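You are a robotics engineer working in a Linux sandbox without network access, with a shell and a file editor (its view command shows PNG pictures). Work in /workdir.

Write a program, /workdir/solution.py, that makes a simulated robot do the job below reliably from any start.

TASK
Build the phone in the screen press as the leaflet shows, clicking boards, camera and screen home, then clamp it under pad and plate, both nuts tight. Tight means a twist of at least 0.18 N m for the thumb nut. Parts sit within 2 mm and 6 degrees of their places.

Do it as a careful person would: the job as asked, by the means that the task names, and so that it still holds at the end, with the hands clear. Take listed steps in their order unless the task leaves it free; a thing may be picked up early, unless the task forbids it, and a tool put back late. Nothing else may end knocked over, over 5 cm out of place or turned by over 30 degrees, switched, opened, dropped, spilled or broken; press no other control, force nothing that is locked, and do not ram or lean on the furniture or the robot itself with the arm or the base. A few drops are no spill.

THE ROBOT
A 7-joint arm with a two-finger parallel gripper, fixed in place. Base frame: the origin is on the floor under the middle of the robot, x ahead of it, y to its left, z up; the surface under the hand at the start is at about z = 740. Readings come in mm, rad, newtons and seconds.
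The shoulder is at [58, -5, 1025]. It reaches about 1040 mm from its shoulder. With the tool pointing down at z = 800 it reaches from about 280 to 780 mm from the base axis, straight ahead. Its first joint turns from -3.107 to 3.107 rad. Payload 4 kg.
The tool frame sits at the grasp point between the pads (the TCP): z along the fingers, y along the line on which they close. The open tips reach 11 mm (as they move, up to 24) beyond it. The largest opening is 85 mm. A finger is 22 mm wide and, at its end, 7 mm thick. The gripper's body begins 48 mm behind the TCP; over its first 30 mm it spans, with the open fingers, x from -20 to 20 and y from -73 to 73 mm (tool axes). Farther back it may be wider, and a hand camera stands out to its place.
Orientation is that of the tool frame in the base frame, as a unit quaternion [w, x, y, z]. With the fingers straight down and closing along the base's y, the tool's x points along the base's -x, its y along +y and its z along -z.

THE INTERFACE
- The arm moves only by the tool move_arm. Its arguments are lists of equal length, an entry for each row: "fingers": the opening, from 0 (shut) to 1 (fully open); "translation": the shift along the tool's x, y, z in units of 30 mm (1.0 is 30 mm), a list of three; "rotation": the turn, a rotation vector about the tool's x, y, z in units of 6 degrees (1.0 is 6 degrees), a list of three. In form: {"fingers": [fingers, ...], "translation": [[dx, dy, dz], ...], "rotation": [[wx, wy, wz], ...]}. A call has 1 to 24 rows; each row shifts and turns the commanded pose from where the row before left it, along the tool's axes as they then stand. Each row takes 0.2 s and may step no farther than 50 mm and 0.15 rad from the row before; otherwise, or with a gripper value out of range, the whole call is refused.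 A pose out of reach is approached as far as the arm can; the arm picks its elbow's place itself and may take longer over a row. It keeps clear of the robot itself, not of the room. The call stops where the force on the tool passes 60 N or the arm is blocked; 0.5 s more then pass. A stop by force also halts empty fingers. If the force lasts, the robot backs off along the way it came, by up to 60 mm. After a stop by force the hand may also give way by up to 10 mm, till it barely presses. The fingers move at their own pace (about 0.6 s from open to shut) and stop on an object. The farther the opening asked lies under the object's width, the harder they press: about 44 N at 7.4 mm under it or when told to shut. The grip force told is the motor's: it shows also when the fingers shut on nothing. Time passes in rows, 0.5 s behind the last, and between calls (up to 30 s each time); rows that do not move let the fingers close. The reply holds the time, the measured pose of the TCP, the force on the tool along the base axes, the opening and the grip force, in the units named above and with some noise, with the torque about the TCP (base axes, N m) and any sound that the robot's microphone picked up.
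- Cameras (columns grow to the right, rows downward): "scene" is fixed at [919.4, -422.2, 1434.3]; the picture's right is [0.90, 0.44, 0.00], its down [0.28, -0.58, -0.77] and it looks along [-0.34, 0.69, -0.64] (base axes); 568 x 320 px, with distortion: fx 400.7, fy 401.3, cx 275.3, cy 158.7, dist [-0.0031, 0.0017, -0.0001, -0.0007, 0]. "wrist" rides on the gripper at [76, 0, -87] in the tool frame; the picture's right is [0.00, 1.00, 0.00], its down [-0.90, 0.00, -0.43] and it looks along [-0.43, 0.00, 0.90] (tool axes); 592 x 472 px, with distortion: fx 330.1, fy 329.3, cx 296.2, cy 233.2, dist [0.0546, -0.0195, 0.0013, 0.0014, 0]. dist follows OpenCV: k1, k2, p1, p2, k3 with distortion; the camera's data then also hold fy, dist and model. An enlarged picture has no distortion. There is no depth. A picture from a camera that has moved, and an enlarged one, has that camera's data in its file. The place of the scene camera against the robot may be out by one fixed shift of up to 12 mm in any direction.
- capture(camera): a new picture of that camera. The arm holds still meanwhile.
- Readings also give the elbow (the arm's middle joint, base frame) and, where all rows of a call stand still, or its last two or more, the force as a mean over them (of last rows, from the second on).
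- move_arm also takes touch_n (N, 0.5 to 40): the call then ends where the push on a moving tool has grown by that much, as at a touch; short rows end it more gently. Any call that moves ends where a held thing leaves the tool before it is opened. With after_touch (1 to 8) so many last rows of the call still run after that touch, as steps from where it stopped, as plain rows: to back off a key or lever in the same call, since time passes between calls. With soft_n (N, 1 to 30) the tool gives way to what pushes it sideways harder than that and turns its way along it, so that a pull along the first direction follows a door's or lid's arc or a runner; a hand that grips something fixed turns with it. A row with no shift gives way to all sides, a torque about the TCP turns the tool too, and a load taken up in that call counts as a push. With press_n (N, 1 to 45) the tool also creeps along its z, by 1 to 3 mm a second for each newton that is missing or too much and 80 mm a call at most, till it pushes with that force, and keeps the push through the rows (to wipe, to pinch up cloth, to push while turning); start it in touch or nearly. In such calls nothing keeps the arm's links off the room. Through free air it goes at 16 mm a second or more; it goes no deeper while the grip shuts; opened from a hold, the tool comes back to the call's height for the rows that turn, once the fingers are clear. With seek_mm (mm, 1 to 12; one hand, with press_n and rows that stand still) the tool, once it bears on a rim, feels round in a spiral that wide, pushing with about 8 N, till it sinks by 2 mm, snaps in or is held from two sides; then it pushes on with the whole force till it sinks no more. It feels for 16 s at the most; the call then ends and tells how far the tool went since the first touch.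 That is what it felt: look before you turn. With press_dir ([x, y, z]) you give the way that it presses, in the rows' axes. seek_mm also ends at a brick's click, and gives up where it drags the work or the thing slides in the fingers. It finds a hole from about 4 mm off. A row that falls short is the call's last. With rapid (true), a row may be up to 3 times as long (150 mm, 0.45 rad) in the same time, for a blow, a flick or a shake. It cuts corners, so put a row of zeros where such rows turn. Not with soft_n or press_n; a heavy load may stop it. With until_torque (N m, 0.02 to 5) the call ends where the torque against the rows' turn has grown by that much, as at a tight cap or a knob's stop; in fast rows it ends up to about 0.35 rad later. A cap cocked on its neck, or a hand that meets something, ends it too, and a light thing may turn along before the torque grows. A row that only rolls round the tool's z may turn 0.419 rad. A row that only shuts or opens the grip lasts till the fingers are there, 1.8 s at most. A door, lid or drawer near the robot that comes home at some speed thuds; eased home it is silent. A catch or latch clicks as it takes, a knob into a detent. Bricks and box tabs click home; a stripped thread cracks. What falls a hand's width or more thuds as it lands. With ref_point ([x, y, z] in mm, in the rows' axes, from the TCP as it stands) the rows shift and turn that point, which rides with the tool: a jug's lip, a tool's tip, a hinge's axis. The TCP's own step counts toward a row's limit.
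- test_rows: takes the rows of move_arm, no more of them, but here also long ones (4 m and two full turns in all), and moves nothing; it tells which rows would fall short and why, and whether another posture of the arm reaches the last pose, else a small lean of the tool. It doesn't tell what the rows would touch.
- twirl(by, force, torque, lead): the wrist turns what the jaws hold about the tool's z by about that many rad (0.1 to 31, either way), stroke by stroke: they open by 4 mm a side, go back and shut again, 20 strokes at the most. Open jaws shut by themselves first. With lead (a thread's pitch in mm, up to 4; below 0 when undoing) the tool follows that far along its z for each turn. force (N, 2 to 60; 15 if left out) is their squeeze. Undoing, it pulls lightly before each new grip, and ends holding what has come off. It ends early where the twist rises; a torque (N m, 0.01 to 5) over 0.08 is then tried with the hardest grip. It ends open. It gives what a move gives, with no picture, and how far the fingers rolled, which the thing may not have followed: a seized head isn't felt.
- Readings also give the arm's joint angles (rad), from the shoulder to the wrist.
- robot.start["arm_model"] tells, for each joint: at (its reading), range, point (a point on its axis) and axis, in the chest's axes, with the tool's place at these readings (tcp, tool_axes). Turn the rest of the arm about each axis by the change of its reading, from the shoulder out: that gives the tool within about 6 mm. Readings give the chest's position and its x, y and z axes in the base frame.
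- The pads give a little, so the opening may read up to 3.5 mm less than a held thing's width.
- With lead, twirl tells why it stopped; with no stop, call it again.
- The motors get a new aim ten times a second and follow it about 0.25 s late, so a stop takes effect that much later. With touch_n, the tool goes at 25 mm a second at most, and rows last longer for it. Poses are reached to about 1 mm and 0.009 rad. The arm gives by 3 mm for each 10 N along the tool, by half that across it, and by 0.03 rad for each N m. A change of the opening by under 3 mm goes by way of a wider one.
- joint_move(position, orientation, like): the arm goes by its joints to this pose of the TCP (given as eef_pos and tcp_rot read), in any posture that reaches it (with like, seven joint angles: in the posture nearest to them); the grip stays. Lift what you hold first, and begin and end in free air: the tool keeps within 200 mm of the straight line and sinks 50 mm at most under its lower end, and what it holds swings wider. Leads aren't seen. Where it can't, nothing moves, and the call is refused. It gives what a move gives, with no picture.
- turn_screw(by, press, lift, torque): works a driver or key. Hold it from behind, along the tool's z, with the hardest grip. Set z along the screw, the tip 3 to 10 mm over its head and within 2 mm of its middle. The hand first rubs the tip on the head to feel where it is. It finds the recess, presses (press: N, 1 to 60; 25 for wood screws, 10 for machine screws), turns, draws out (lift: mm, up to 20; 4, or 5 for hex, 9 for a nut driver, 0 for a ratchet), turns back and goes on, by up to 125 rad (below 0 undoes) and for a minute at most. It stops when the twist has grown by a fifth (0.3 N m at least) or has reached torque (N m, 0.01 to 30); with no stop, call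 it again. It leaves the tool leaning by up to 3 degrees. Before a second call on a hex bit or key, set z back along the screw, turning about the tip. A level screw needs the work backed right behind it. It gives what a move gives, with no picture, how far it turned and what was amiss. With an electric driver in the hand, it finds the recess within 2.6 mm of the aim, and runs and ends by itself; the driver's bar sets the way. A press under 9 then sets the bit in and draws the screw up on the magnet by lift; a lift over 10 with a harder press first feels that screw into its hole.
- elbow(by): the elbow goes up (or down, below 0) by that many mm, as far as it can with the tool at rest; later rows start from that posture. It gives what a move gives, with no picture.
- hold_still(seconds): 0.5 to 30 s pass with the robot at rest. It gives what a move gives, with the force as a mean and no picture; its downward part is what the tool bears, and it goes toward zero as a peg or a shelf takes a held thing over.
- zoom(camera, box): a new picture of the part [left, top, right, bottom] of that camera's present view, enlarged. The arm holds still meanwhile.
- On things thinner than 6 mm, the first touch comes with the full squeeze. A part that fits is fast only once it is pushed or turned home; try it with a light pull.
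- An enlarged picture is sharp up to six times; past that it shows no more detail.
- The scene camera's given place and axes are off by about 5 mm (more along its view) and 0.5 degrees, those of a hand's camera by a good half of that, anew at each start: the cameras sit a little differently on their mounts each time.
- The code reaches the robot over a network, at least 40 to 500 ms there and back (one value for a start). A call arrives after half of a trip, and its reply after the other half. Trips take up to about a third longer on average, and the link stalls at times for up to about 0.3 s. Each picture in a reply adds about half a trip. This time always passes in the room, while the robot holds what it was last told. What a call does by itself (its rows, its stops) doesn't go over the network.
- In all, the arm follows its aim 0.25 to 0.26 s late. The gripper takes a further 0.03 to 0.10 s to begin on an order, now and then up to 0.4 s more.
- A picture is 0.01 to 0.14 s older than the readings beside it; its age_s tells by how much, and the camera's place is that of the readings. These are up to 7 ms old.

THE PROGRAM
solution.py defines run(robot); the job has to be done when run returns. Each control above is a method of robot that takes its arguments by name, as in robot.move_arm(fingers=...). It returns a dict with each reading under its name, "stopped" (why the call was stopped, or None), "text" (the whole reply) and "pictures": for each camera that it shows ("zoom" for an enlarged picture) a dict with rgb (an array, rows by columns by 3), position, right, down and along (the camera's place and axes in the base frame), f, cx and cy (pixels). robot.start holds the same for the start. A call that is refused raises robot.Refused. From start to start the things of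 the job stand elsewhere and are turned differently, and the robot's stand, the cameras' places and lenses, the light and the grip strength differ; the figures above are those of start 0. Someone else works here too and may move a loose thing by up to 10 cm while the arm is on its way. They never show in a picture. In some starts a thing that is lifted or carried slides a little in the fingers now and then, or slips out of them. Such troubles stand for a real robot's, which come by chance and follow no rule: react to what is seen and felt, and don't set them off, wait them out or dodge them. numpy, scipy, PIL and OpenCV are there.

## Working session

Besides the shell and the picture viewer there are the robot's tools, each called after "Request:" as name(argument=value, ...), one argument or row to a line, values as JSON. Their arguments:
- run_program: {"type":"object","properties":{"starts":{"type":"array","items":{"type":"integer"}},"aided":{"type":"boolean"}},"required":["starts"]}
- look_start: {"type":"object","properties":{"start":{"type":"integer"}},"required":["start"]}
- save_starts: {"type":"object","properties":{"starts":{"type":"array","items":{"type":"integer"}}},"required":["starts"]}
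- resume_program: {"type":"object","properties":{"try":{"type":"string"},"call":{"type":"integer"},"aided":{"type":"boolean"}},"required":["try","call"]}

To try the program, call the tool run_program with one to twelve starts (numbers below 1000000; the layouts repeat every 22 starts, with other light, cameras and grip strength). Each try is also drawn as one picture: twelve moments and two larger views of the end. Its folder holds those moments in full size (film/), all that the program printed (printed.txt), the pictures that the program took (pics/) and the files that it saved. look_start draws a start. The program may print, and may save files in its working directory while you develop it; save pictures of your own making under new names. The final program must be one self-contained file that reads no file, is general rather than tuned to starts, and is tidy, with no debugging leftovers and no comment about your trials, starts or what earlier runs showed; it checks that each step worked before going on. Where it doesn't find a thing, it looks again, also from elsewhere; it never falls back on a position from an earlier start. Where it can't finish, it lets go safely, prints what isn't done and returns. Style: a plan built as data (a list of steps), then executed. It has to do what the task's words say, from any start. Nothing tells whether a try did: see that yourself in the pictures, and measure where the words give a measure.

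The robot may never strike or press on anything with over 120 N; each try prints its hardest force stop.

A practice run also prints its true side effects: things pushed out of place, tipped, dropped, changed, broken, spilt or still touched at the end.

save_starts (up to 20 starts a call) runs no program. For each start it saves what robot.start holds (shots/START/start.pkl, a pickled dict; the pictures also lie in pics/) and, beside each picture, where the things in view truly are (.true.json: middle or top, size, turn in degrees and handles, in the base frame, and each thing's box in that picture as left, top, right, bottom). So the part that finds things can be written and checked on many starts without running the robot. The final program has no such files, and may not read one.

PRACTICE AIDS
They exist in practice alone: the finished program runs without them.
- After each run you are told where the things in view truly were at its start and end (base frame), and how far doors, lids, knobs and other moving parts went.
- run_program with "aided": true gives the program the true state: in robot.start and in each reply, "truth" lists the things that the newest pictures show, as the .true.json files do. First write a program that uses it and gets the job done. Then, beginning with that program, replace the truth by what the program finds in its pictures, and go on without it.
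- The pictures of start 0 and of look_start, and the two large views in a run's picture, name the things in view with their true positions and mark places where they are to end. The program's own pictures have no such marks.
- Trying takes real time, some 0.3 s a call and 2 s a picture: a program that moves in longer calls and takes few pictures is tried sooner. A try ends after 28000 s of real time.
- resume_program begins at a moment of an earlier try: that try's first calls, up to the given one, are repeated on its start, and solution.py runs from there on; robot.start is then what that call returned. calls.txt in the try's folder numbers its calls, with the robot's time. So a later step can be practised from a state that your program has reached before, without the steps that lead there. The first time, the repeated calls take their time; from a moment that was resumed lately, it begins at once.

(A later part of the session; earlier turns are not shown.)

```bash
cd /workdir && wc -l src/*.py && cat src/80_job.py
```

```text
   147 src/10_geometry.py
   294 src/20_arm.py
   287 src/30_models.py
   460 src/40_vision.py
   172 src/50_bench.py
   245 src/60_finder.py
   343 src/70_hands.py
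   388 src/80_job.py
  2336 total
# ------------------------------------------------------------------ the plan

@dataclass(frozen=True)
class Step:
    """One step of the leaflet.

    `place` is where the thing belongs on the thing named by `on`, `depths` how
    far down its sides it may be gripped, `start` the height from which it is
    lowered by feel, and `pushes` the spots on it that are then pushed.
    """
    action: str
    thing: str = None
    on: str = "housing"
    place: tuple = None
    depths: tuple = (3.1,)
    start: float = 4.5
    slack: float = 1.85
    pushes: tuple = ((0, 0, PART_HEIGHT),)
    clicks: bool = False
    tries: int = 10

    def __str__(self):
        return self.action.replace("_", " ") + (f" ({self.thing})" if self.thing else "")


SCREEN_TOP = PRESS_TOP + 10.1
PLATE_TOP = SCREEN_TOP + 16
NUT_ON_STUD = STUD_TOP - 1.6
NUT_OPENING = 38.0
TIGHT, MOST_TWIST = 0.23, 0.5
IN_PLACE = 1.3
PUSHES = (8, 18, 30)

PLAN = [
    Step("get_bearings"),
    Step("seat", "housing", "press", (0, 0, PRESS_TOP), depths=(3.6,), start=6, slack=1.0, pushes=((-8, 0, FLOOR),)),
    Step("seat", "main board", place=(41.85, -8.15, FLOOR), clicks=True),
    Step("seat", "card reader", place=(32.65, 20.4, FLOOR)),
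    Step("seat", "camera", place=(51.4, 20.4, FLOOR), clicks=True),
    Step("seat", "charging board", place=(-49.75, 1.85, FLOOR), clicks=True),
    Step("seat", "motor", place=(-49.75, 21.1, FLOOR)),
    Step("seat", "speaker", place=(-49.75, -19.45, FLOOR)),
    Step("seat", "battery", place=(-8.05, 0, FLOOR)),
    Step("seat", "screen", place=(0, 0, RIM_TOP), depths=(4.2, 3.4), pushes=((-40, 0, 4.8), (40, 0, 4.8)), clicks=True),
    Step("seat", "pad", "press", (0, 0, SCREEN_TOP), depths=(5.5, 4.5), slack=1.5, pushes=()),
    Step("seat", "plate", "press", (0, 0, SCREEN_TOP + 8), depths=(6,), start=18, slack=1.5, pushes=()),
    Step("run_down", "nut 1", "press", (-STUD_X, 0, NUT_ON_STUD), start=4, slack=0.8),
    Step("run_down", "nut 2", "press", (STUD_X, 0, NUT_ON_STUD), start=4, slack=0.8),
    Step("tighten", tries=3),
    Step("check_clips", tries=2),
]

# The order of the first looks: what may lie on top of other things comes before them.
THINGS = ["battery", "main board", "housing", "screen", "plate", "charging board", "camera", "card reader",
          "motor", "speaker", "pad", "nut 1", "nut 2"]


class Job:
    """Carries out the steps, and raises Trouble for one that did not work."""

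    def __init__(self, robot):
        self.arm, self.bench = Arm(robot), Bench(THINGS)
        self.eyes = Eyes(robot, self.arm, self.bench)
        self.finder = Finder(robot, self.arm, self.bench, self.eyes)
        self.hands = Hands(self.arm, self.bench, self.eyes)
        self.things = self.bench.things
        self.done = set()
        self.clicked = set()

    def get_bearings(self, step):
        self.finder.get_bearings()

    def places(self, step):
        """The poses in which the thing is in its place."""
        model = self.things[step.thing].model
        period = 30 if isinstance(model, Nut) else 180 if model.symmetric else 360
        return [self.things[step.on].pose @ shift(*step.place) @ turn(Z, angle) for angle in range(0, 360, period)]

    def nearest_place(self, step, pose):
        return min(self.places(step), key=lambda place: angle_between(place, pose))

    def near_place(self, step, pose, across, upright):
        miss = difference(self.nearest_place(step, pose), pose)
        return np.linalg.norm(miss[:2]) < across and abs(miss[2]) < upright and abs(math.degrees(miss[5])) < 3 * across

    def direct_way(self, step):
        """The best grip that both picks the thing up and puts it in place: grip, pose and lack of finger room."""
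        thing, hands = self.things[step.thing], self.hands
        if not thing.face_up:
            return None
        if isinstance(thing.model, Nut):
            grips = [nut_grip(thing.model, angle, 0) for angle in range(0, 360, 30)] if thing.grounded else []
        elif step.on == "press":
            grips = flat_grips(thing.model, step.depths, (0, 15, -15)) if tilt_of(thing.pose) < 12 else []
        else:
            grips = flat_grips(thing.model, step.depths) if thing.grounded else []
        relief, ways = self.bench.relief(thing), []
        for grip in [grip for grip in grips if hands.can_pick(thing, grip, relief)][:12]:
            for place in self.places(step):
                lack = max(-hands.room(grip, place, relief, grip.width + 5), 0)
                if lack < 3.2:
                    wrist = abs(self.arm.posture(grip.tool(place))[6])
                    ways.append((grip.cost + 3 * lack + angle_between(thing.pose, place) / 200 + wrist / 4,
                                 grip, place, lack))
        return min(ways, key=lambda way: way[0])[1:] if ways else None

    def clear_away(self, thing, depth=0):
        """Take a thing out of the way or out of an awkward place, and before it whatever hinders that."""
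        for other in self.bench.lying_on(thing):
            if not other.fitted and depth < 3:
                self.finder.find(other)
                self.clear_away(other, depth + 1)
        if not self.hands.move_aside(thing):
            neighbours = [other for other in self.bench.known(thing) if not other.fitted
                          and np.linalg.norm(other.middle - thing.middle) < thing.model.radius + other.model.radius + 25]
            if depth > 1 or not neighbours:
                thing.missed_at += (thing.middle,)
                raise Trouble(f"there is no way to grip the {thing.name}")
            other = min(neighbours, key=lambda other: np.linalg.norm(other.middle - thing.middle) + other.model.radius)
            self.finder.find(other)
            self.clear_away(other, depth + 1)
        self.finder.find(thing)

    def fetch(self, step):
        """Pick the thing up and hold it over its place; gives that place and the lack of finger room there."""
        thing = self.things[step.thing]
        for _ in range(7):
            if on_top := [other for other in self.bench.lying_on(thing) if not other.fitted]:
                self.finder.find(on_top[0])
                if on_top[0] in self.bench.lying_on(thing):
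                    self.clear_away(on_top[0], 1)
                self.finder.find(thing)
            elif way := self.direct_way(step):
                break
            else:
                self.clear_away(thing)
        else:
            raise Trouble(f"the {thing.name} does not come to lie in a way that suits")
        grip, place, lack = way
        self.hands.pick(thing, grip)
        self.hands.bring(place, step.start + 4.5)
        self.hands.gauge()
        base = self.things[step.on]
        view = self.eyes.snap(outline_of(base.model, base.pose))
        view = view.without([thing] + [other for other in self.bench.higher(base, base.pose) if other.fitted])
        pose, quality = fit_level(base.model, base.pose, [view], 2.5)
        note('   base', base.name, 'q', quality, difference(base.pose, pose)[[0, 1, 5]] * (1, 1, 57), 'lack', lack)
        if base is self.bench.press and quality < 0.12:
            raise Trouble("the press is no longer where it was seen")
        if base is not self.bench.press and quality > 0.4:
            place, base.pose = pose @ inverse(base.pose) @ place, pose
        return place, lack

    def undo(self, step):
        """Mark a step as one that has to be done again."""
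        thing = self.things[step.thing]
        thing.fitted = False
        self.clicked.discard(thing)
        self.done.discard(step)

    def push_home(self, step, force):
        """Push on the thing in its place; tells whether it is all the way down."""
        place = self.nearest_place(step, self.things[step.thing].pose)
        heights = [self.hands.push(place @ shift(*spot), force) for spot in step.pushes]
        if any(abs(height) > 2.0 for height in heights):
            self.undo(step)
            raise Trouble(f"the {step.thing} does not lie flat in its place")
        return all(height < 0.9 for height in heights)

    def seat(self, step):
        """Lay the thing in its place and push it home."""
        thing, arm = self.things[step.thing], self.arm
        snaps = arm.snaps
        try:
            if thing not in self.clicked:
                self.finder.find(thing)
                if not (thing.face_up and self.near_place(step, thing.pose, IN_PLACE, 1.0)):
                    place, lack = self.fetch(step)
                    if self.hands.lower(place, step.start, max(step.slack, 0.6 + lack)) and not step.pushes:
                        self.hands.align(place)
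                    self.hands.let_go()
            if not any(self.push_home(step, force) and (not step.clicks or arm.snaps > snaps or thing in self.clicked)
                       for force in PUSHES):
                raise Trouble(f"the {thing.name} does not go home")
        finally:
            if step.clicks and arm.snaps > snaps:
                self.clicked.add(thing)
        thing.pose, thing.fitted = self.nearest_place(step, thing.pose), True
        self.check_assembly(step)
        self.reclip()

    def unclipped(self):
        """Whether a part that clicked home was heard to come loose again."""
        return self.arm.snaps - self.arm.pops < len(self.clicked)

    def reclip(self):
        """Push on the parts that have clicked and still lie open, as long as one of them is loose."""
        for force, step in itertools.product(PUSHES, reversed(PLAN)):
            thing = self.things.get(step.thing)
            if self.unclipped() and thing in self.clicked and not self.bench.lying_on(thing):
                self.push_home(step, force)

    def still_in_place(self, step, views):
        thing = self.things[step.thing]
        on_top = [other for other in self.bench.lying_on(thing) if other.fitted]
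        if any(other.model.radius > 0.8 * thing.model.radius for other in on_top):
            return True
        pose, quality = fit_level(thing.model, thing.pose, [view.without(on_top) for view in views], 2.5)
        note('   check', thing.name, 'q', quality, (inverse(self.nearest_place(step, pose)) @ pose)[:2, 3]) if step not in self.done or quality < 0.3 else None
        if quality > 0.22 and self.near_place(step, pose, IN_PLACE, 1.0):
            thing.pose = pose
            return True
        return bool(on_top) or (thing in self.clicked and not self.unclipped()) or any(
            self.finder.adopt(thing, [self.finder.observe(thing, pose, 5, aside)]) and thing.face_up
            and self.near_place(step, thing.pose, IN_PLACE, 1.5)
            for aside in (0, 60))

    def check_assembly(self, latest):
        """Look at all that shows in the press; a step whose thing is out of place has to be done again."""
        views = self.finder.review()
        for step in PLAN:
            if step.action == "seat" and (step in self.done or step is latest) and not self.still_in_place(step, views):
                self.undo(step)
        if not self.things[latest.thing].fitted:
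            raise Trouble(f"the {latest.thing} is not in its place")

    def height_on_stud(self, step):
        """How high the nut is seen above the plate."""
        nut, press = self.things[step.thing], self.bench.press
        views = self.eyes.look(nut.middle, 24)
        starts = [press.pose @ shift(step.place[0], 0, z) for z in np.arange(PLATE_TOP, STUD_TOP + 1, 2)]
        pose, quality = best_of(fit(nut.model, start, views, 1.5, 5, 3) for start in starts)
        x, y, z = carry(inverse(press.pose), place_of(pose))
        note('   nut on stud q', quality, np.array([x, y, z - PLATE_TOP]), tilt_of(pose), against_truth(nut, pose))
        if quality < SURE or math.hypot(x - step.place[0], y) > 3 or tilt_of(pose) > 8:
            raise Trouble(f"the {nut.name} is not on its stud")
        nut.pose = level_pose(place_of(pose), yaw_of(press.pose))
        return z - PLATE_TOP

    def reach_for(self, nut, yaw):
        """Set the open fingers round a nut that is on its stud."""
        arm, tool = self.arm, nut_grip(nut.model, yaw, 0).tool(nut.pose)
        arm.set_gap(NUT_OPENING)
        arm.travel(shift(z=14) @ tool, self.bench.relief(), headroom=4)
        if arm.line(tool, touch_n=5)["stopped"]:
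            raise Trouble(f"the fingers met something beside the {nut.name}")
        arm.settle(tool)

    def spin_down(self, nut, depth):
        """Turn the nut that much farther down its thread, or until it resists."""
        if not self.hands.held:
            self.reach_for(nut, -90)
        self.hands.held = self.hands.grip = None
        if self.arm.twirl(2 * math.pi * depth / THREAD_PITCH):
            nut.pose = shift(z=-depth) @ nut.pose
        self.arm.set_gap(NUT_OPENING)
        self.arm.rise(20)

    def run_down(self, step):
        """Start the nut on its stud and turn it down, but not yet onto the plate."""
        nut, press = self.things[step.thing], self.bench.press
        self.finder.find(nut)
        miss = place_of(nut.pose) - carry(press.pose, step.place)
        if np.linalg.norm(flat(miss)) > 4 or miss[2] > -1.0 or tilt_of(nut.pose) > 15:
            place, _ = self.fetch(step)
            if not self.hands.lower(place, step.start, step.slack):
                raise Trouble(f"the {nut.name} does not settle on its stud")
            nut.pose = level_pose(place_of(self.hands.lie()), yaw_of(press.pose))
            self.spin_down(nut, 2.5)
        for _ in range(4):
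            height = self.height_on_stud(step)
            if height < 2.7:
                nut.fitted = True
                return
            self.spin_down(nut, height - 1.9)
        raise Trouble(f"the {nut.name} does not go down its stud")

    def feel_nuts(self, nuts):
        """How high the nuts are above the plate, by touch."""
        for nut in nuts:
            nut.pose = shift(z=self.hands.feel_height(nut.pose @ shift(z=nut.model.size[2]))) @ nut.pose
        heights = [nut.pose[2, 3] - self.bench.press.pose[2, 3] - PLATE_TOP for nut in nuts]
        note('   nut heights', np.array(heights))
        return heights

    def level_nuts(self, nuts):
        """Bring both nuts to one height, just clear of the plate, so that they will not tilt it."""
        for _ in range(4):
            heights = self.feel_nuts(nuts)
            level = np.clip(min(heights), 0.0, 0.2)
            if max(heights) < level + 0.25:
                return
            for nut, height in zip(nuts, heights):
                if height > level + 0.1:
                    self.spin_down(nut, height - level)

    def wring(self, nut):
        """Turn the nut a little with the hardest grip; tells whether it held fast against a twist that is tight."""
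        arm = self.arm
        self.reach_for(nut, -45)
        arm.set_gap(0)
        if abs(arm.gap - nut.model.size[0]) > 3.5:
            raise Trouble(f"the {nut.name} is not between the fingers")
        twist, forced = arm.wring(MOST_TWIST)
        arm.set_gap(NUT_OPENING)
        arm.rise(20)
        return twist > MOST_TWIST or (twist > TIGHT and forced > 0.9)

    def tighten(self, step):
        """Tighten the nuts by turns, until each has held fast three times running."""
        nuts = [self.things[other.thing] for other in PLAN if other.action == "run_down"]
        self.finder.review()
        self.level_nuts(nuts)
        held = dict.fromkeys(nuts, 0)
        for _ in range(18):
            for nut in [nut for nut in nuts if held[nut] < 3]:
                held[nut] = held[nut] + 1 if self.wring(nut) else 0
                if held[nut]:
                    self.finder.review()
        if min(held.values()) < 3 or max(self.feel_nuts(nuts)) > 0.5:
            raise Trouble("the nuts do not come tight on the plate")

    def check_clips(self, step):
        """Push on the plate if a clip has let go under it."""
        if self.unclipped():
            self.hands.push(self.bench.press.pose @ shift(z=PLATE_TOP), max(PUSHES))
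        if self.unclipped():
            raise Trouble("a part has come unclipped under the plate")

    def free_hand(self):
        """Put down what is still held, and rise clear."""
        arm, hands = self.arm, self.hands
        thing = hands.held
        arm.aim = arm.pose
        if hands.holds():
            arm.rise(6)
            rest = hands.resting_place(thing, hands.grip, self.bench.free_spots(thing), self.bench.relief(thing))
            if rest is None:
                arm.touch_down(80)
                hands.let_go()
            else:
                hands.set_down(rest)
        elif arm.grip > 5 and arm.gap > 3:
            arm.touch_down(80)
            arm.set_gap(arm.gap + 10)
        if hands.held:
            ground = self.bench.relief(thing).heights(thing.middle[None])[0]
            thing.pose, thing.tumbled = level_pose((*thing.middle[:2], ground), yaw_of(thing.pose)), True
            hands.held = hands.grip = None
        arm.rise(15)

    @staticmethod
    def attempt(title, action, *arguments):
        """Tells whether the action went through."""
        try:
            action(*arguments)
        except Exception as error:
            print(f"{title}: {error}")
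            note(traceback.format_exc()[-350:]) if not isinstance(error, Trouble) else None
            return False
        return True

    def recover(self):
        """After a mishap: get the hand free, and see whether the press still stands where it did."""
        any(self.attempt("letting go", self.free_hand) for _ in range(3))
        if PLAN[0] in self.done:
            self.attempt("looking at the press", self.finder.review)

    def withdraw(self):
        self.free_hand()
        if self.bench.leaflet is not None:
            self.arm.open_clear(self.bench.relief())
            self.arm.travel(self.bench.board @ shift(0, -90, 230) @ pointing_down(-90), self.bench.relief())


def run(robot):
    job = Job(robot)
    tries = {step: step.tries for step in PLAN}
    while (step := next((step for step in PLAN if step not in job.done), None)) and tries[step]:
        tries[step] -= 1
        note('==', step, clock())
        if job.attempt(step, getattr(job, step.action), step):
            job.done.add(step)
        else:
            job.recover()
    job.attempt("withdrawing", job.withdraw)
    left = [str(step) for step in PLAN if step not in job.done]
    print("Not done: " + ", ".join(left) if left else "The phone is built and clamped.")
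```

```bash
cd /workdir && cat src/70_hands.py
```

```text
# --------------------------------------------------------------------- hands

SQUEEZE = 5.5
SPREAD = 8.0
NUT_WAIST = 11.0


@dataclass
class Grip:
    """A way to hold a thing: its pose in the tool frame and its width between the pads.

    `rest` is the way up in which it is set down when it is only being moved. With
    `play`, the thing may prove that much wider; `skew` is the angle by which the
    closing fingers swing it round first.
    """
    hold: np.ndarray
    width: float
    rest: np.ndarray
    cost: float = 0.0
    play: float = 0.0
    skew: float = 0.0

    def tool(self, pose):
        return pose @ inverse(self.hold)

    def swung(self, pose):
        pivot = carry(self.tool(pose), Z * tip_depth(self.width))
        return shift(*pivot) @ turn(Z, self.skew) @ shift(*-pivot) @ pose

    def skewed(self, skew):
        angle = math.radians(abs(skew))
        return replace(self, skew=skew, play=self.width * (1 / math.cos(angle) - 1) + 2 * PAD_HALF_WIDTH * math.tan(angle))

    @property
    def opening(self):
        return min(self.width + self.play + SPREAD, FULL_GAP)


def flat_grips(model, depths, leans=(0,)):
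    """Grips across a flat thing, with the fingertips that far down its sides, the best first."""
    grips = []
    for quarter, lean, (rank, depth) in itertools.product(range(4), leans, enumerate(depths)):
        length, width = model.size[quarter % 2], model.size[(quarter + 1) % 2]
        angle = math.radians(lean)
        low_corner = PAD_HALF_WIDTH * math.cos(angle) * np.clip(lean / 25, -0.8, 0.8)
        height = model.size[2] - depth + PAD_HALF_WIDTH * abs(math.sin(angle))
        shifts = (0, 4.3, -4.3) if length < 30 else length * np.array([0, 0.15, -0.15, 0.3, -0.3])
        for along in shifts if width + SPREAD < FULL_GAP else ():
            tool = (shift(z=height) @ pointing_down(90 * quarter) @ shift(x=along + low_corner) @ turn(Y, lean)
                    @ shift(z=-tip_depth(width)))
            grips.append(Grip(inverse(tool), width, np.eye(4), rank + abs(lean) / 10 + 6 * abs(along) / length))
    return sorted(grips, key=lambda grip: grip.cost)


def rolling_grips(model):
    """Steeply leaning grips near one end of a flat thing, which set it down on its other end, just past upright."""
    grips = []
    for quarter, (first, last) in itertools.product(range(4), ((50, -43), (-43, 50))):
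        length, width = model.size[quarter % 2], model.size[(quarter + 1) % 2]
        corner = np.sign(first) * np.array([5 - length / 2, 0, 0])
        tool = (shift(z=1.4) @ pointing_down(90 * quarter) @ shift(*corner) @ turn(Y, first)
                @ shift(np.sign(first) * PAD_HALF_WIDTH, 0, -tip_depth(width)))
        rest = resting(model, pointing_down(0) @ turn(Y, last) @ inverse(tool))
        hover = max(-carry(rest @ tool, finger_tips(width))[:, 2].min(), 0)
        grips.append(Grip(inverse(tool), width, shift(z=hover) @ rest, hover))
    return sorted(grips, key=lambda grip: grip.cost)


def nut_grip(nut, spin_angle, lean, past=3.5):
    """A grip across the nut's head, with the fingertips `past` its middle."""
    width = nut.size[0]
    tool = shift(z=NUT_WAIST) @ pointing_down(spin_angle) @ turn(Y, lean) @ shift(z=past - tip_depth(width))
    return Grip(inverse(tool), width, np.eye(4))


def resting(model, pose):
    """That way up, standing on the origin."""
    return shift(*-flat(model.middle(pose))) @ shift(z=-carry(pose, model.hull())[:, 2].min()) @ pose


def righting_grips(nut, pose):
    """Grips of a nut that lies that way, those first that set it down most nearly upright."""
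    grips = []
    for spin_angle, lean in itertools.product(range(0, 360, 12), range(-180, 180, 8)):
        grip = nut_grip(nut, spin_angle, lean, 4.5)
        tool = grip.tool(pose)
        slant, sideways = tilt_of(tool @ FLIP), abs(math.degrees(math.asin(tool[2, 1])))
        if slant > 52 or sideways > 26:
            continue
        for last in {float(np.clip(lean, -most + 8, most)) for most in (54, 46, 38)}:
            cost = max(abs(lean - last) - 10, 0) / 5 + (slant + abs(last)) / 30 + sideways / 6
            grips.append(replace(grip, rest=resting(nut, pointing_down(0) @ turn(Y, last) @ grip.hold), cost=cost))
    return sorted(grips, key=lambda grip: grip.cost)


def snatching_grips(nut, pose):
    """Grips that take a nut from any side, just as it lies."""
    grips, hull = [], carry(pose, nut.hull())
    for heading, lean, past in itertools.product(range(0, 360, 15), (0, 15, 25, 35, 45), (6, 3)):
        across = carry(turn(Z, -heading), hull)[:, 1]
        width = np.ptp(across)
        waist = carry(pose, Z * NUT_WAIST)
        off_centre = (across.min() + across.max()) / 2 - carry(turn(Z, -heading), waist)[1]
        tool = (shift(*waist) @ pointing_down(heading) @ shift(y=off_centre) @ turn(Y, lean)
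                @ shift(z=past - tip_depth(width)))
        grips.append(Grip(inverse(tool) @ pose, nut.size[2], resting(nut, pose), lean / 10 - past / 3, width - nut.size[2]))
    return sorted(grips, key=lambda grip: grip.cost)


def outline_of(model, pose, border=6.0):
    half = model.size[:2] / 2 + border
    return carry(pose, corners((-half[0], half[0]), (-half[1], half[1]), (0, model.size[2])))


class Hands:
    """Picks things up and puts them down."""

    def __init__(self, arm, bench, eyes):
        self.arm, self.bench, self.eyes = arm, bench, eyes
        self.held = self.grip = None

    def room(self, grip, pose, relief, opening):
        """How far the hand stays above everything while it shuts on or lets go of a thing there."""
        tool = grip.tool(pose)
        if not self.arm.reaches(tool):
            return -math.inf
        hands = [hand_points(gap) for gap in spaced(grip.width, opening, 9)]
        return min(relief.clearance(carry(tool, points), margins + 1.2) for points, margins in hands)

    def can_pick(self, thing, grip, relief):
        return self.room(grip, grip.swung(thing.pose), relief, grip.opening) > 0.3

    def pick(self, thing, grip):
        arm = self.arm
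        if thing.tumbled:
            thing.missed_at += (thing.middle,)
        tool = grip.tool(grip.swung(thing.pose))
        upward = unit(Z - tool[:3, 1] * tool[2, 1])
        arm.set_gap(grip.opening)
        arm.travel(shift(*(12 * upward)) @ tool, self.bench.relief(), headroom=4)
        view = self.eyes.snap(outline_of(thing.model, thing.pose))
        pose, quality = fit_level(thing.model, thing.pose, [view], 2.0)
        note('  pick', thing.name, 'q', quality, 'moved', difference(thing.pose, pose)[:3], 'skew', grip.skew, 'slant', tilt_of(tool @ FLIP), 'cost', grip.cost)
        if quality > 0.2:
            thing.pose, thing.doubted = pose, False
        elif not thing.doubted:
            thing.doubted = True
            raise Trouble(f"the {thing.name} is no longer where it was seen")
        tool = grip.tool(grip.swung(thing.pose))
        if arm.line(shift(*(0.8 * upward)) @ tool, touch_n=4)["stopped"]:
            raise Trouble(f"the fingers met something beside the {thing.name}")
        arm.settle(tool, across=0.9, upright=0.3)
        arm.set_gap(grip.width - SQUEEZE)
        change = difference(grip.hold, inverse(arm.pose) @ grip.swung(thing.pose)) * (1, 0, 1, 0, 1, 0)
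        self.held, thing.fitted, thing.grounded = thing, False, False
        self.grip = Grip(nudged(grip.hold, change), np.clip(arm.gap, grip.width, grip.width + grip.play), grip.rest)
        note('   closed', arm.gap, arm.grip, change[:3], arm.force)
        self.check_grip()
        if arm.rise(8, touch_n=7)["stopped"] and self.holds():
            self.let_go()
            raise Trouble(f"the {thing.name} is caught on something")
        self.check_grip()
        thing.missed_at = ()

    def holds(self):
        return self.held is not None and abs(self.arm.gap - self.grip.width) < 2.5 and self.arm.grip > 5

    def check_grip(self):
        if not self.holds():
            raise Trouble(f"the {self.held.name} is not in the fingers")
        self.held.pose = self.lie()

    def lie(self):
        """The present pose of the held thing."""
        return self.arm.pose @ self.grip.hold

    def bring(self, target, height):
        """Carry the held thing to a point above the target."""
        thing = self.held
        try:
            self.arm.travel(shift(z=height) @ self.grip.tool(target), self.bench.relief(thing),
                            carry(self.grip.hold, thing.model.hull()), headroom=4)
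        finally:
            thing.pose = self.lie()
        self.check_grip()

    def gauge(self):
        """See how the held thing really sits in the fingers."""
        thing = self.held
        view = self.eyes.snap(outline_of(thing.model, thing.pose, 9))
        slides = [shift(*(self.arm.pose[:3, 0] * along)) @ thing.pose for along in (0, 3, -3, 6, -6)]
        results = [fit(thing.model, start, [view], 2.0, 0.2, 2.0) for start in slides]
        pose, quality = max(results, key=lambda result: result[1] - 0.1 * (result is not results[0]))
        note('   gauge q', quality, difference(self.grip.hold, inverse(self.arm.pose) @ pose) * (1, 1, 1, 57, 57, 57), against_truth(thing, pose))
        if quality > 0.2:
            thing.pose, self.grip.hold = pose, inverse(self.arm.pose) @ pose

    def let_go(self):
        self.held.pose = self.lie()
        self.arm.set_gap(self.grip.width + 5)
        self.held = self.grip = None
        self.arm.back_off(12)

    def resting_place(self, thing, grip, spots, relief):
        """A pose on one of the spots in which a thing held that way can be let go, or None."""
        round_thing = isinstance(thing.model, Nut) or tilt_of(grip.rest) > 45
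        for spot in spots:
            rests = [spot @ turn(Z, angle) @ grip.rest for angle in range(0, 360, 30 if round_thing else 180)]
            for rest in sorted(rests, key=lambda pose: angle_between(pose, thing.pose)):
                if self.room(grip, rest, relief, grip.width + 5) > (-1.5 if round_thing else -0.5):
                    return rest
        return None

    def set_down(self, rest):
        self.bring(rest, 9)
        self.arm.touch_down(16)
        self.let_go()

    def relocate(self, thing, grips):
        """Move the thing to a free place with the first grip that will do; tells whether one did."""
        relief, spots = self.bench.relief(thing), self.bench.free_spots(thing)
        for grip in grips:
            if self.can_pick(thing, grip, relief) and (rest := self.resting_place(thing, grip, spots, relief)) is not None:
                note('  aside', thing.name, 'to', desc(inverse(self.bench.board) @ rest))
                self.pick(thing, grip)
                self.set_down(rest)
                return True
        return False

    def tip_over(self, thing, way):
        """Push over a thing that stands on its edge on the board."""
        arm, way = self.arm, unit(flat(way))
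        foot = flat(thing.middle) + Z * (self.bench.board[2, 3] + BOARD_THICKNESS)
        height = np.ptp(carry(thing.pose, thing.model.hull())[:, 2])
        arm.rise(height)
        self.hover(level_pose(foot - 20 * way + Z * max(0.6 * height, 8), heading_of(way)), 20)
        thing.pose, thing.tumbled = level_pose(foot + way * (height / 2 + 2), heading_of(way)), True
        if not arm.touch_down(20):
            arm.line(shift(*(20 * way)) @ arm.aim, touch_n=5)
        arm.back_off(15)

    def turn_over(self, thing):
        """Bring a flat part that is not face up a quarter or half turn on; tells whether it could be gripped for that."""
        on_edge = thing.model is not thing.sides[1]
        if not self.relocate(thing, flat_grips(thing.model, (7, 4)) if on_edge else rolling_grips(thing.model)):
            return False
        self.tip_over(thing, thing.pose[:3, 1 if on_edge else 2])
        return True

    def drag_free(self, thing, grips):
        """Slide a thing a little way off from what it lies against; tells whether that was worth trying."""
        arm, relief = self.arm, self.bench.relief(thing)
        for distance, angle in itertools.product((5, 8, 11, 14), range(0, 360, 45)):
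            way = carry(turn(Z, yaw_of(thing.pose) + angle), X)
            moved = replace(thing, pose=shift(*(way * distance)) @ thing.pose)
            if (relief.clearance(carry(moved.pose, thing.model.hull()), -1) > -0.6
                    and any(self.can_pick(moved, grip, relief) for grip in grips)):
                note('  drag', thing.name, distance, angle)
                self.touch(thing.pose @ shift(z=thing.model.size[2]), 4)
                arm.line(shift(*(way * (distance + 3))) @ arm.aim, step=3, rest=1)
                arm.back_off(15)
                thing.pose = moved.pose
                return True
        return False

    def move_aside(self, thing):
        """Put a thing in a free place, level and easy to reach, turning it toward upright if need be."""
        model = thing.model
        if isinstance(model, Nut):
            return self.relocate(thing, righting_grips(model, thing.pose) + snatching_grips(model, thing.pose))
        depths = (model.size[2] - 1.3, 3.0, 2.5)
        grips = flat_grips(model, depths, (0, 15, -15, 25, -25, 35, 45))
        return ((not thing.face_up and self.turn_over(thing)) or self.relocate(thing, grips)
                or self.drag_free(thing, flat_grips(model, depths[1:2]))
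                or self.relocate(thing, (grip.skewed(skew) for skew in (12, -12, 22, -22, 32, -32) for grip in grips)))

    def lower(self, target, start, slack):
        """Lower the held thing onto the target, feeling round for its seat; tells whether it got there."""
        arm = self.arm
        tool = self.grip.tool(target)
        arm.settle(shift(z=start) @ tool, across=0.25, upright=0.8)
        self.check_grip()
        arm.touch_down(start + 3)
        note('   down', carry(inverse(target), place_of(self.lie())), 'slack', slack, arm.force)
        for radius in (1.1, 1.8):
            if self.lie()[2, 3] - target[2, 3] < slack:
                break
            middle = shift(z=arm.pose[2, 3] - 2 - tool[2, 3]) @ tool
            ring = [shift(*carry(turn(Z, angle), radius * X)) @ middle for angle in range(0, 420, 30)]
            arm.follow([middle, *ring, middle])
            note('   ring', carry(inverse(target), place_of(self.lie())), arm.force)
        return self.lie()[2, 3] - target[2, 3] < slack

    def align(self, target):
        """Lift the held thing just clear of what it was lowered on, and bring it exactly over the target."""
        height = self.lie()[2, 3] - target[2, 3] + 0.7
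        self.arm.settle(shift(z=height) @ self.grip.tool(target), across=0.25)
        note('   align', carry(inverse(target), place_of(self.lie())), self.arm.force)

    def hover(self, spot, height):
        """Bring the tips of the shut fingers that high above a spot."""
        arm = self.arm
        arm.set_gap(0)
        tools = [shift(*(place_of(spot) + Z * tip_depth(0))) @ pointing_down(yaw_of(spot) + 90 * k) for k in range(4)]
        tool = min(tools, key=lambda pose: angle_between(pose, arm.aim) + 999 * (not arm.reaches(pose)))
        arm.travel(shift(z=height) @ tool, self.bench.relief(), headroom=3)

    def touch(self, spot, force):
        """Set the shut fingers on a spot with that force; gives the force reading in free air."""
        arm = self.arm
        self.hover(spot, 7)
        rest_force = arm.rest_force()
        if not arm.touch_down(15):
            raise Trouble("the fingers felt nothing where they were to push")
        arm.bear(force, rest_force)
        return rest_force

    def feel_height(self, spot):
        """How far above a spot the surface is."""
        heights = []
        for _ in range(2):
            self.touch(spot, 3)
            heights.append(self.arm.tip()[2] - spot[2, 3])
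            self.arm.back_off(8)
        return float(np.mean(heights))

    def push(self, spot, force):
        """Push on a spot, rubbing if it stands proud; gives how far above it the fingers came to rest."""
        arm = self.arm
        rest_force = self.touch(spot, 3)
        note('   touch', arm.tip() - place_of(spot), arm.force, arm.snaps)
        if arm.tip()[2] - spot[2, 3] > 0.9:
            middle = arm.aim
            for way in (X, Y):
                arm.follow([shift(*(spot[:3, :3] @ way * reach)) @ middle for reach in (1, 2, 3, 1, -1, -3, -1, 0)])
                note('   rub', arm.tip() - place_of(spot), arm.force, arm.snaps)
        arm.bear(force, rest_force)
        height = arm.tip()[2] - spot[2, 3]
        note('   push', arm.tip() - place_of(spot), arm.force, arm.snaps)
        arm.back_off(8)
        return height
```

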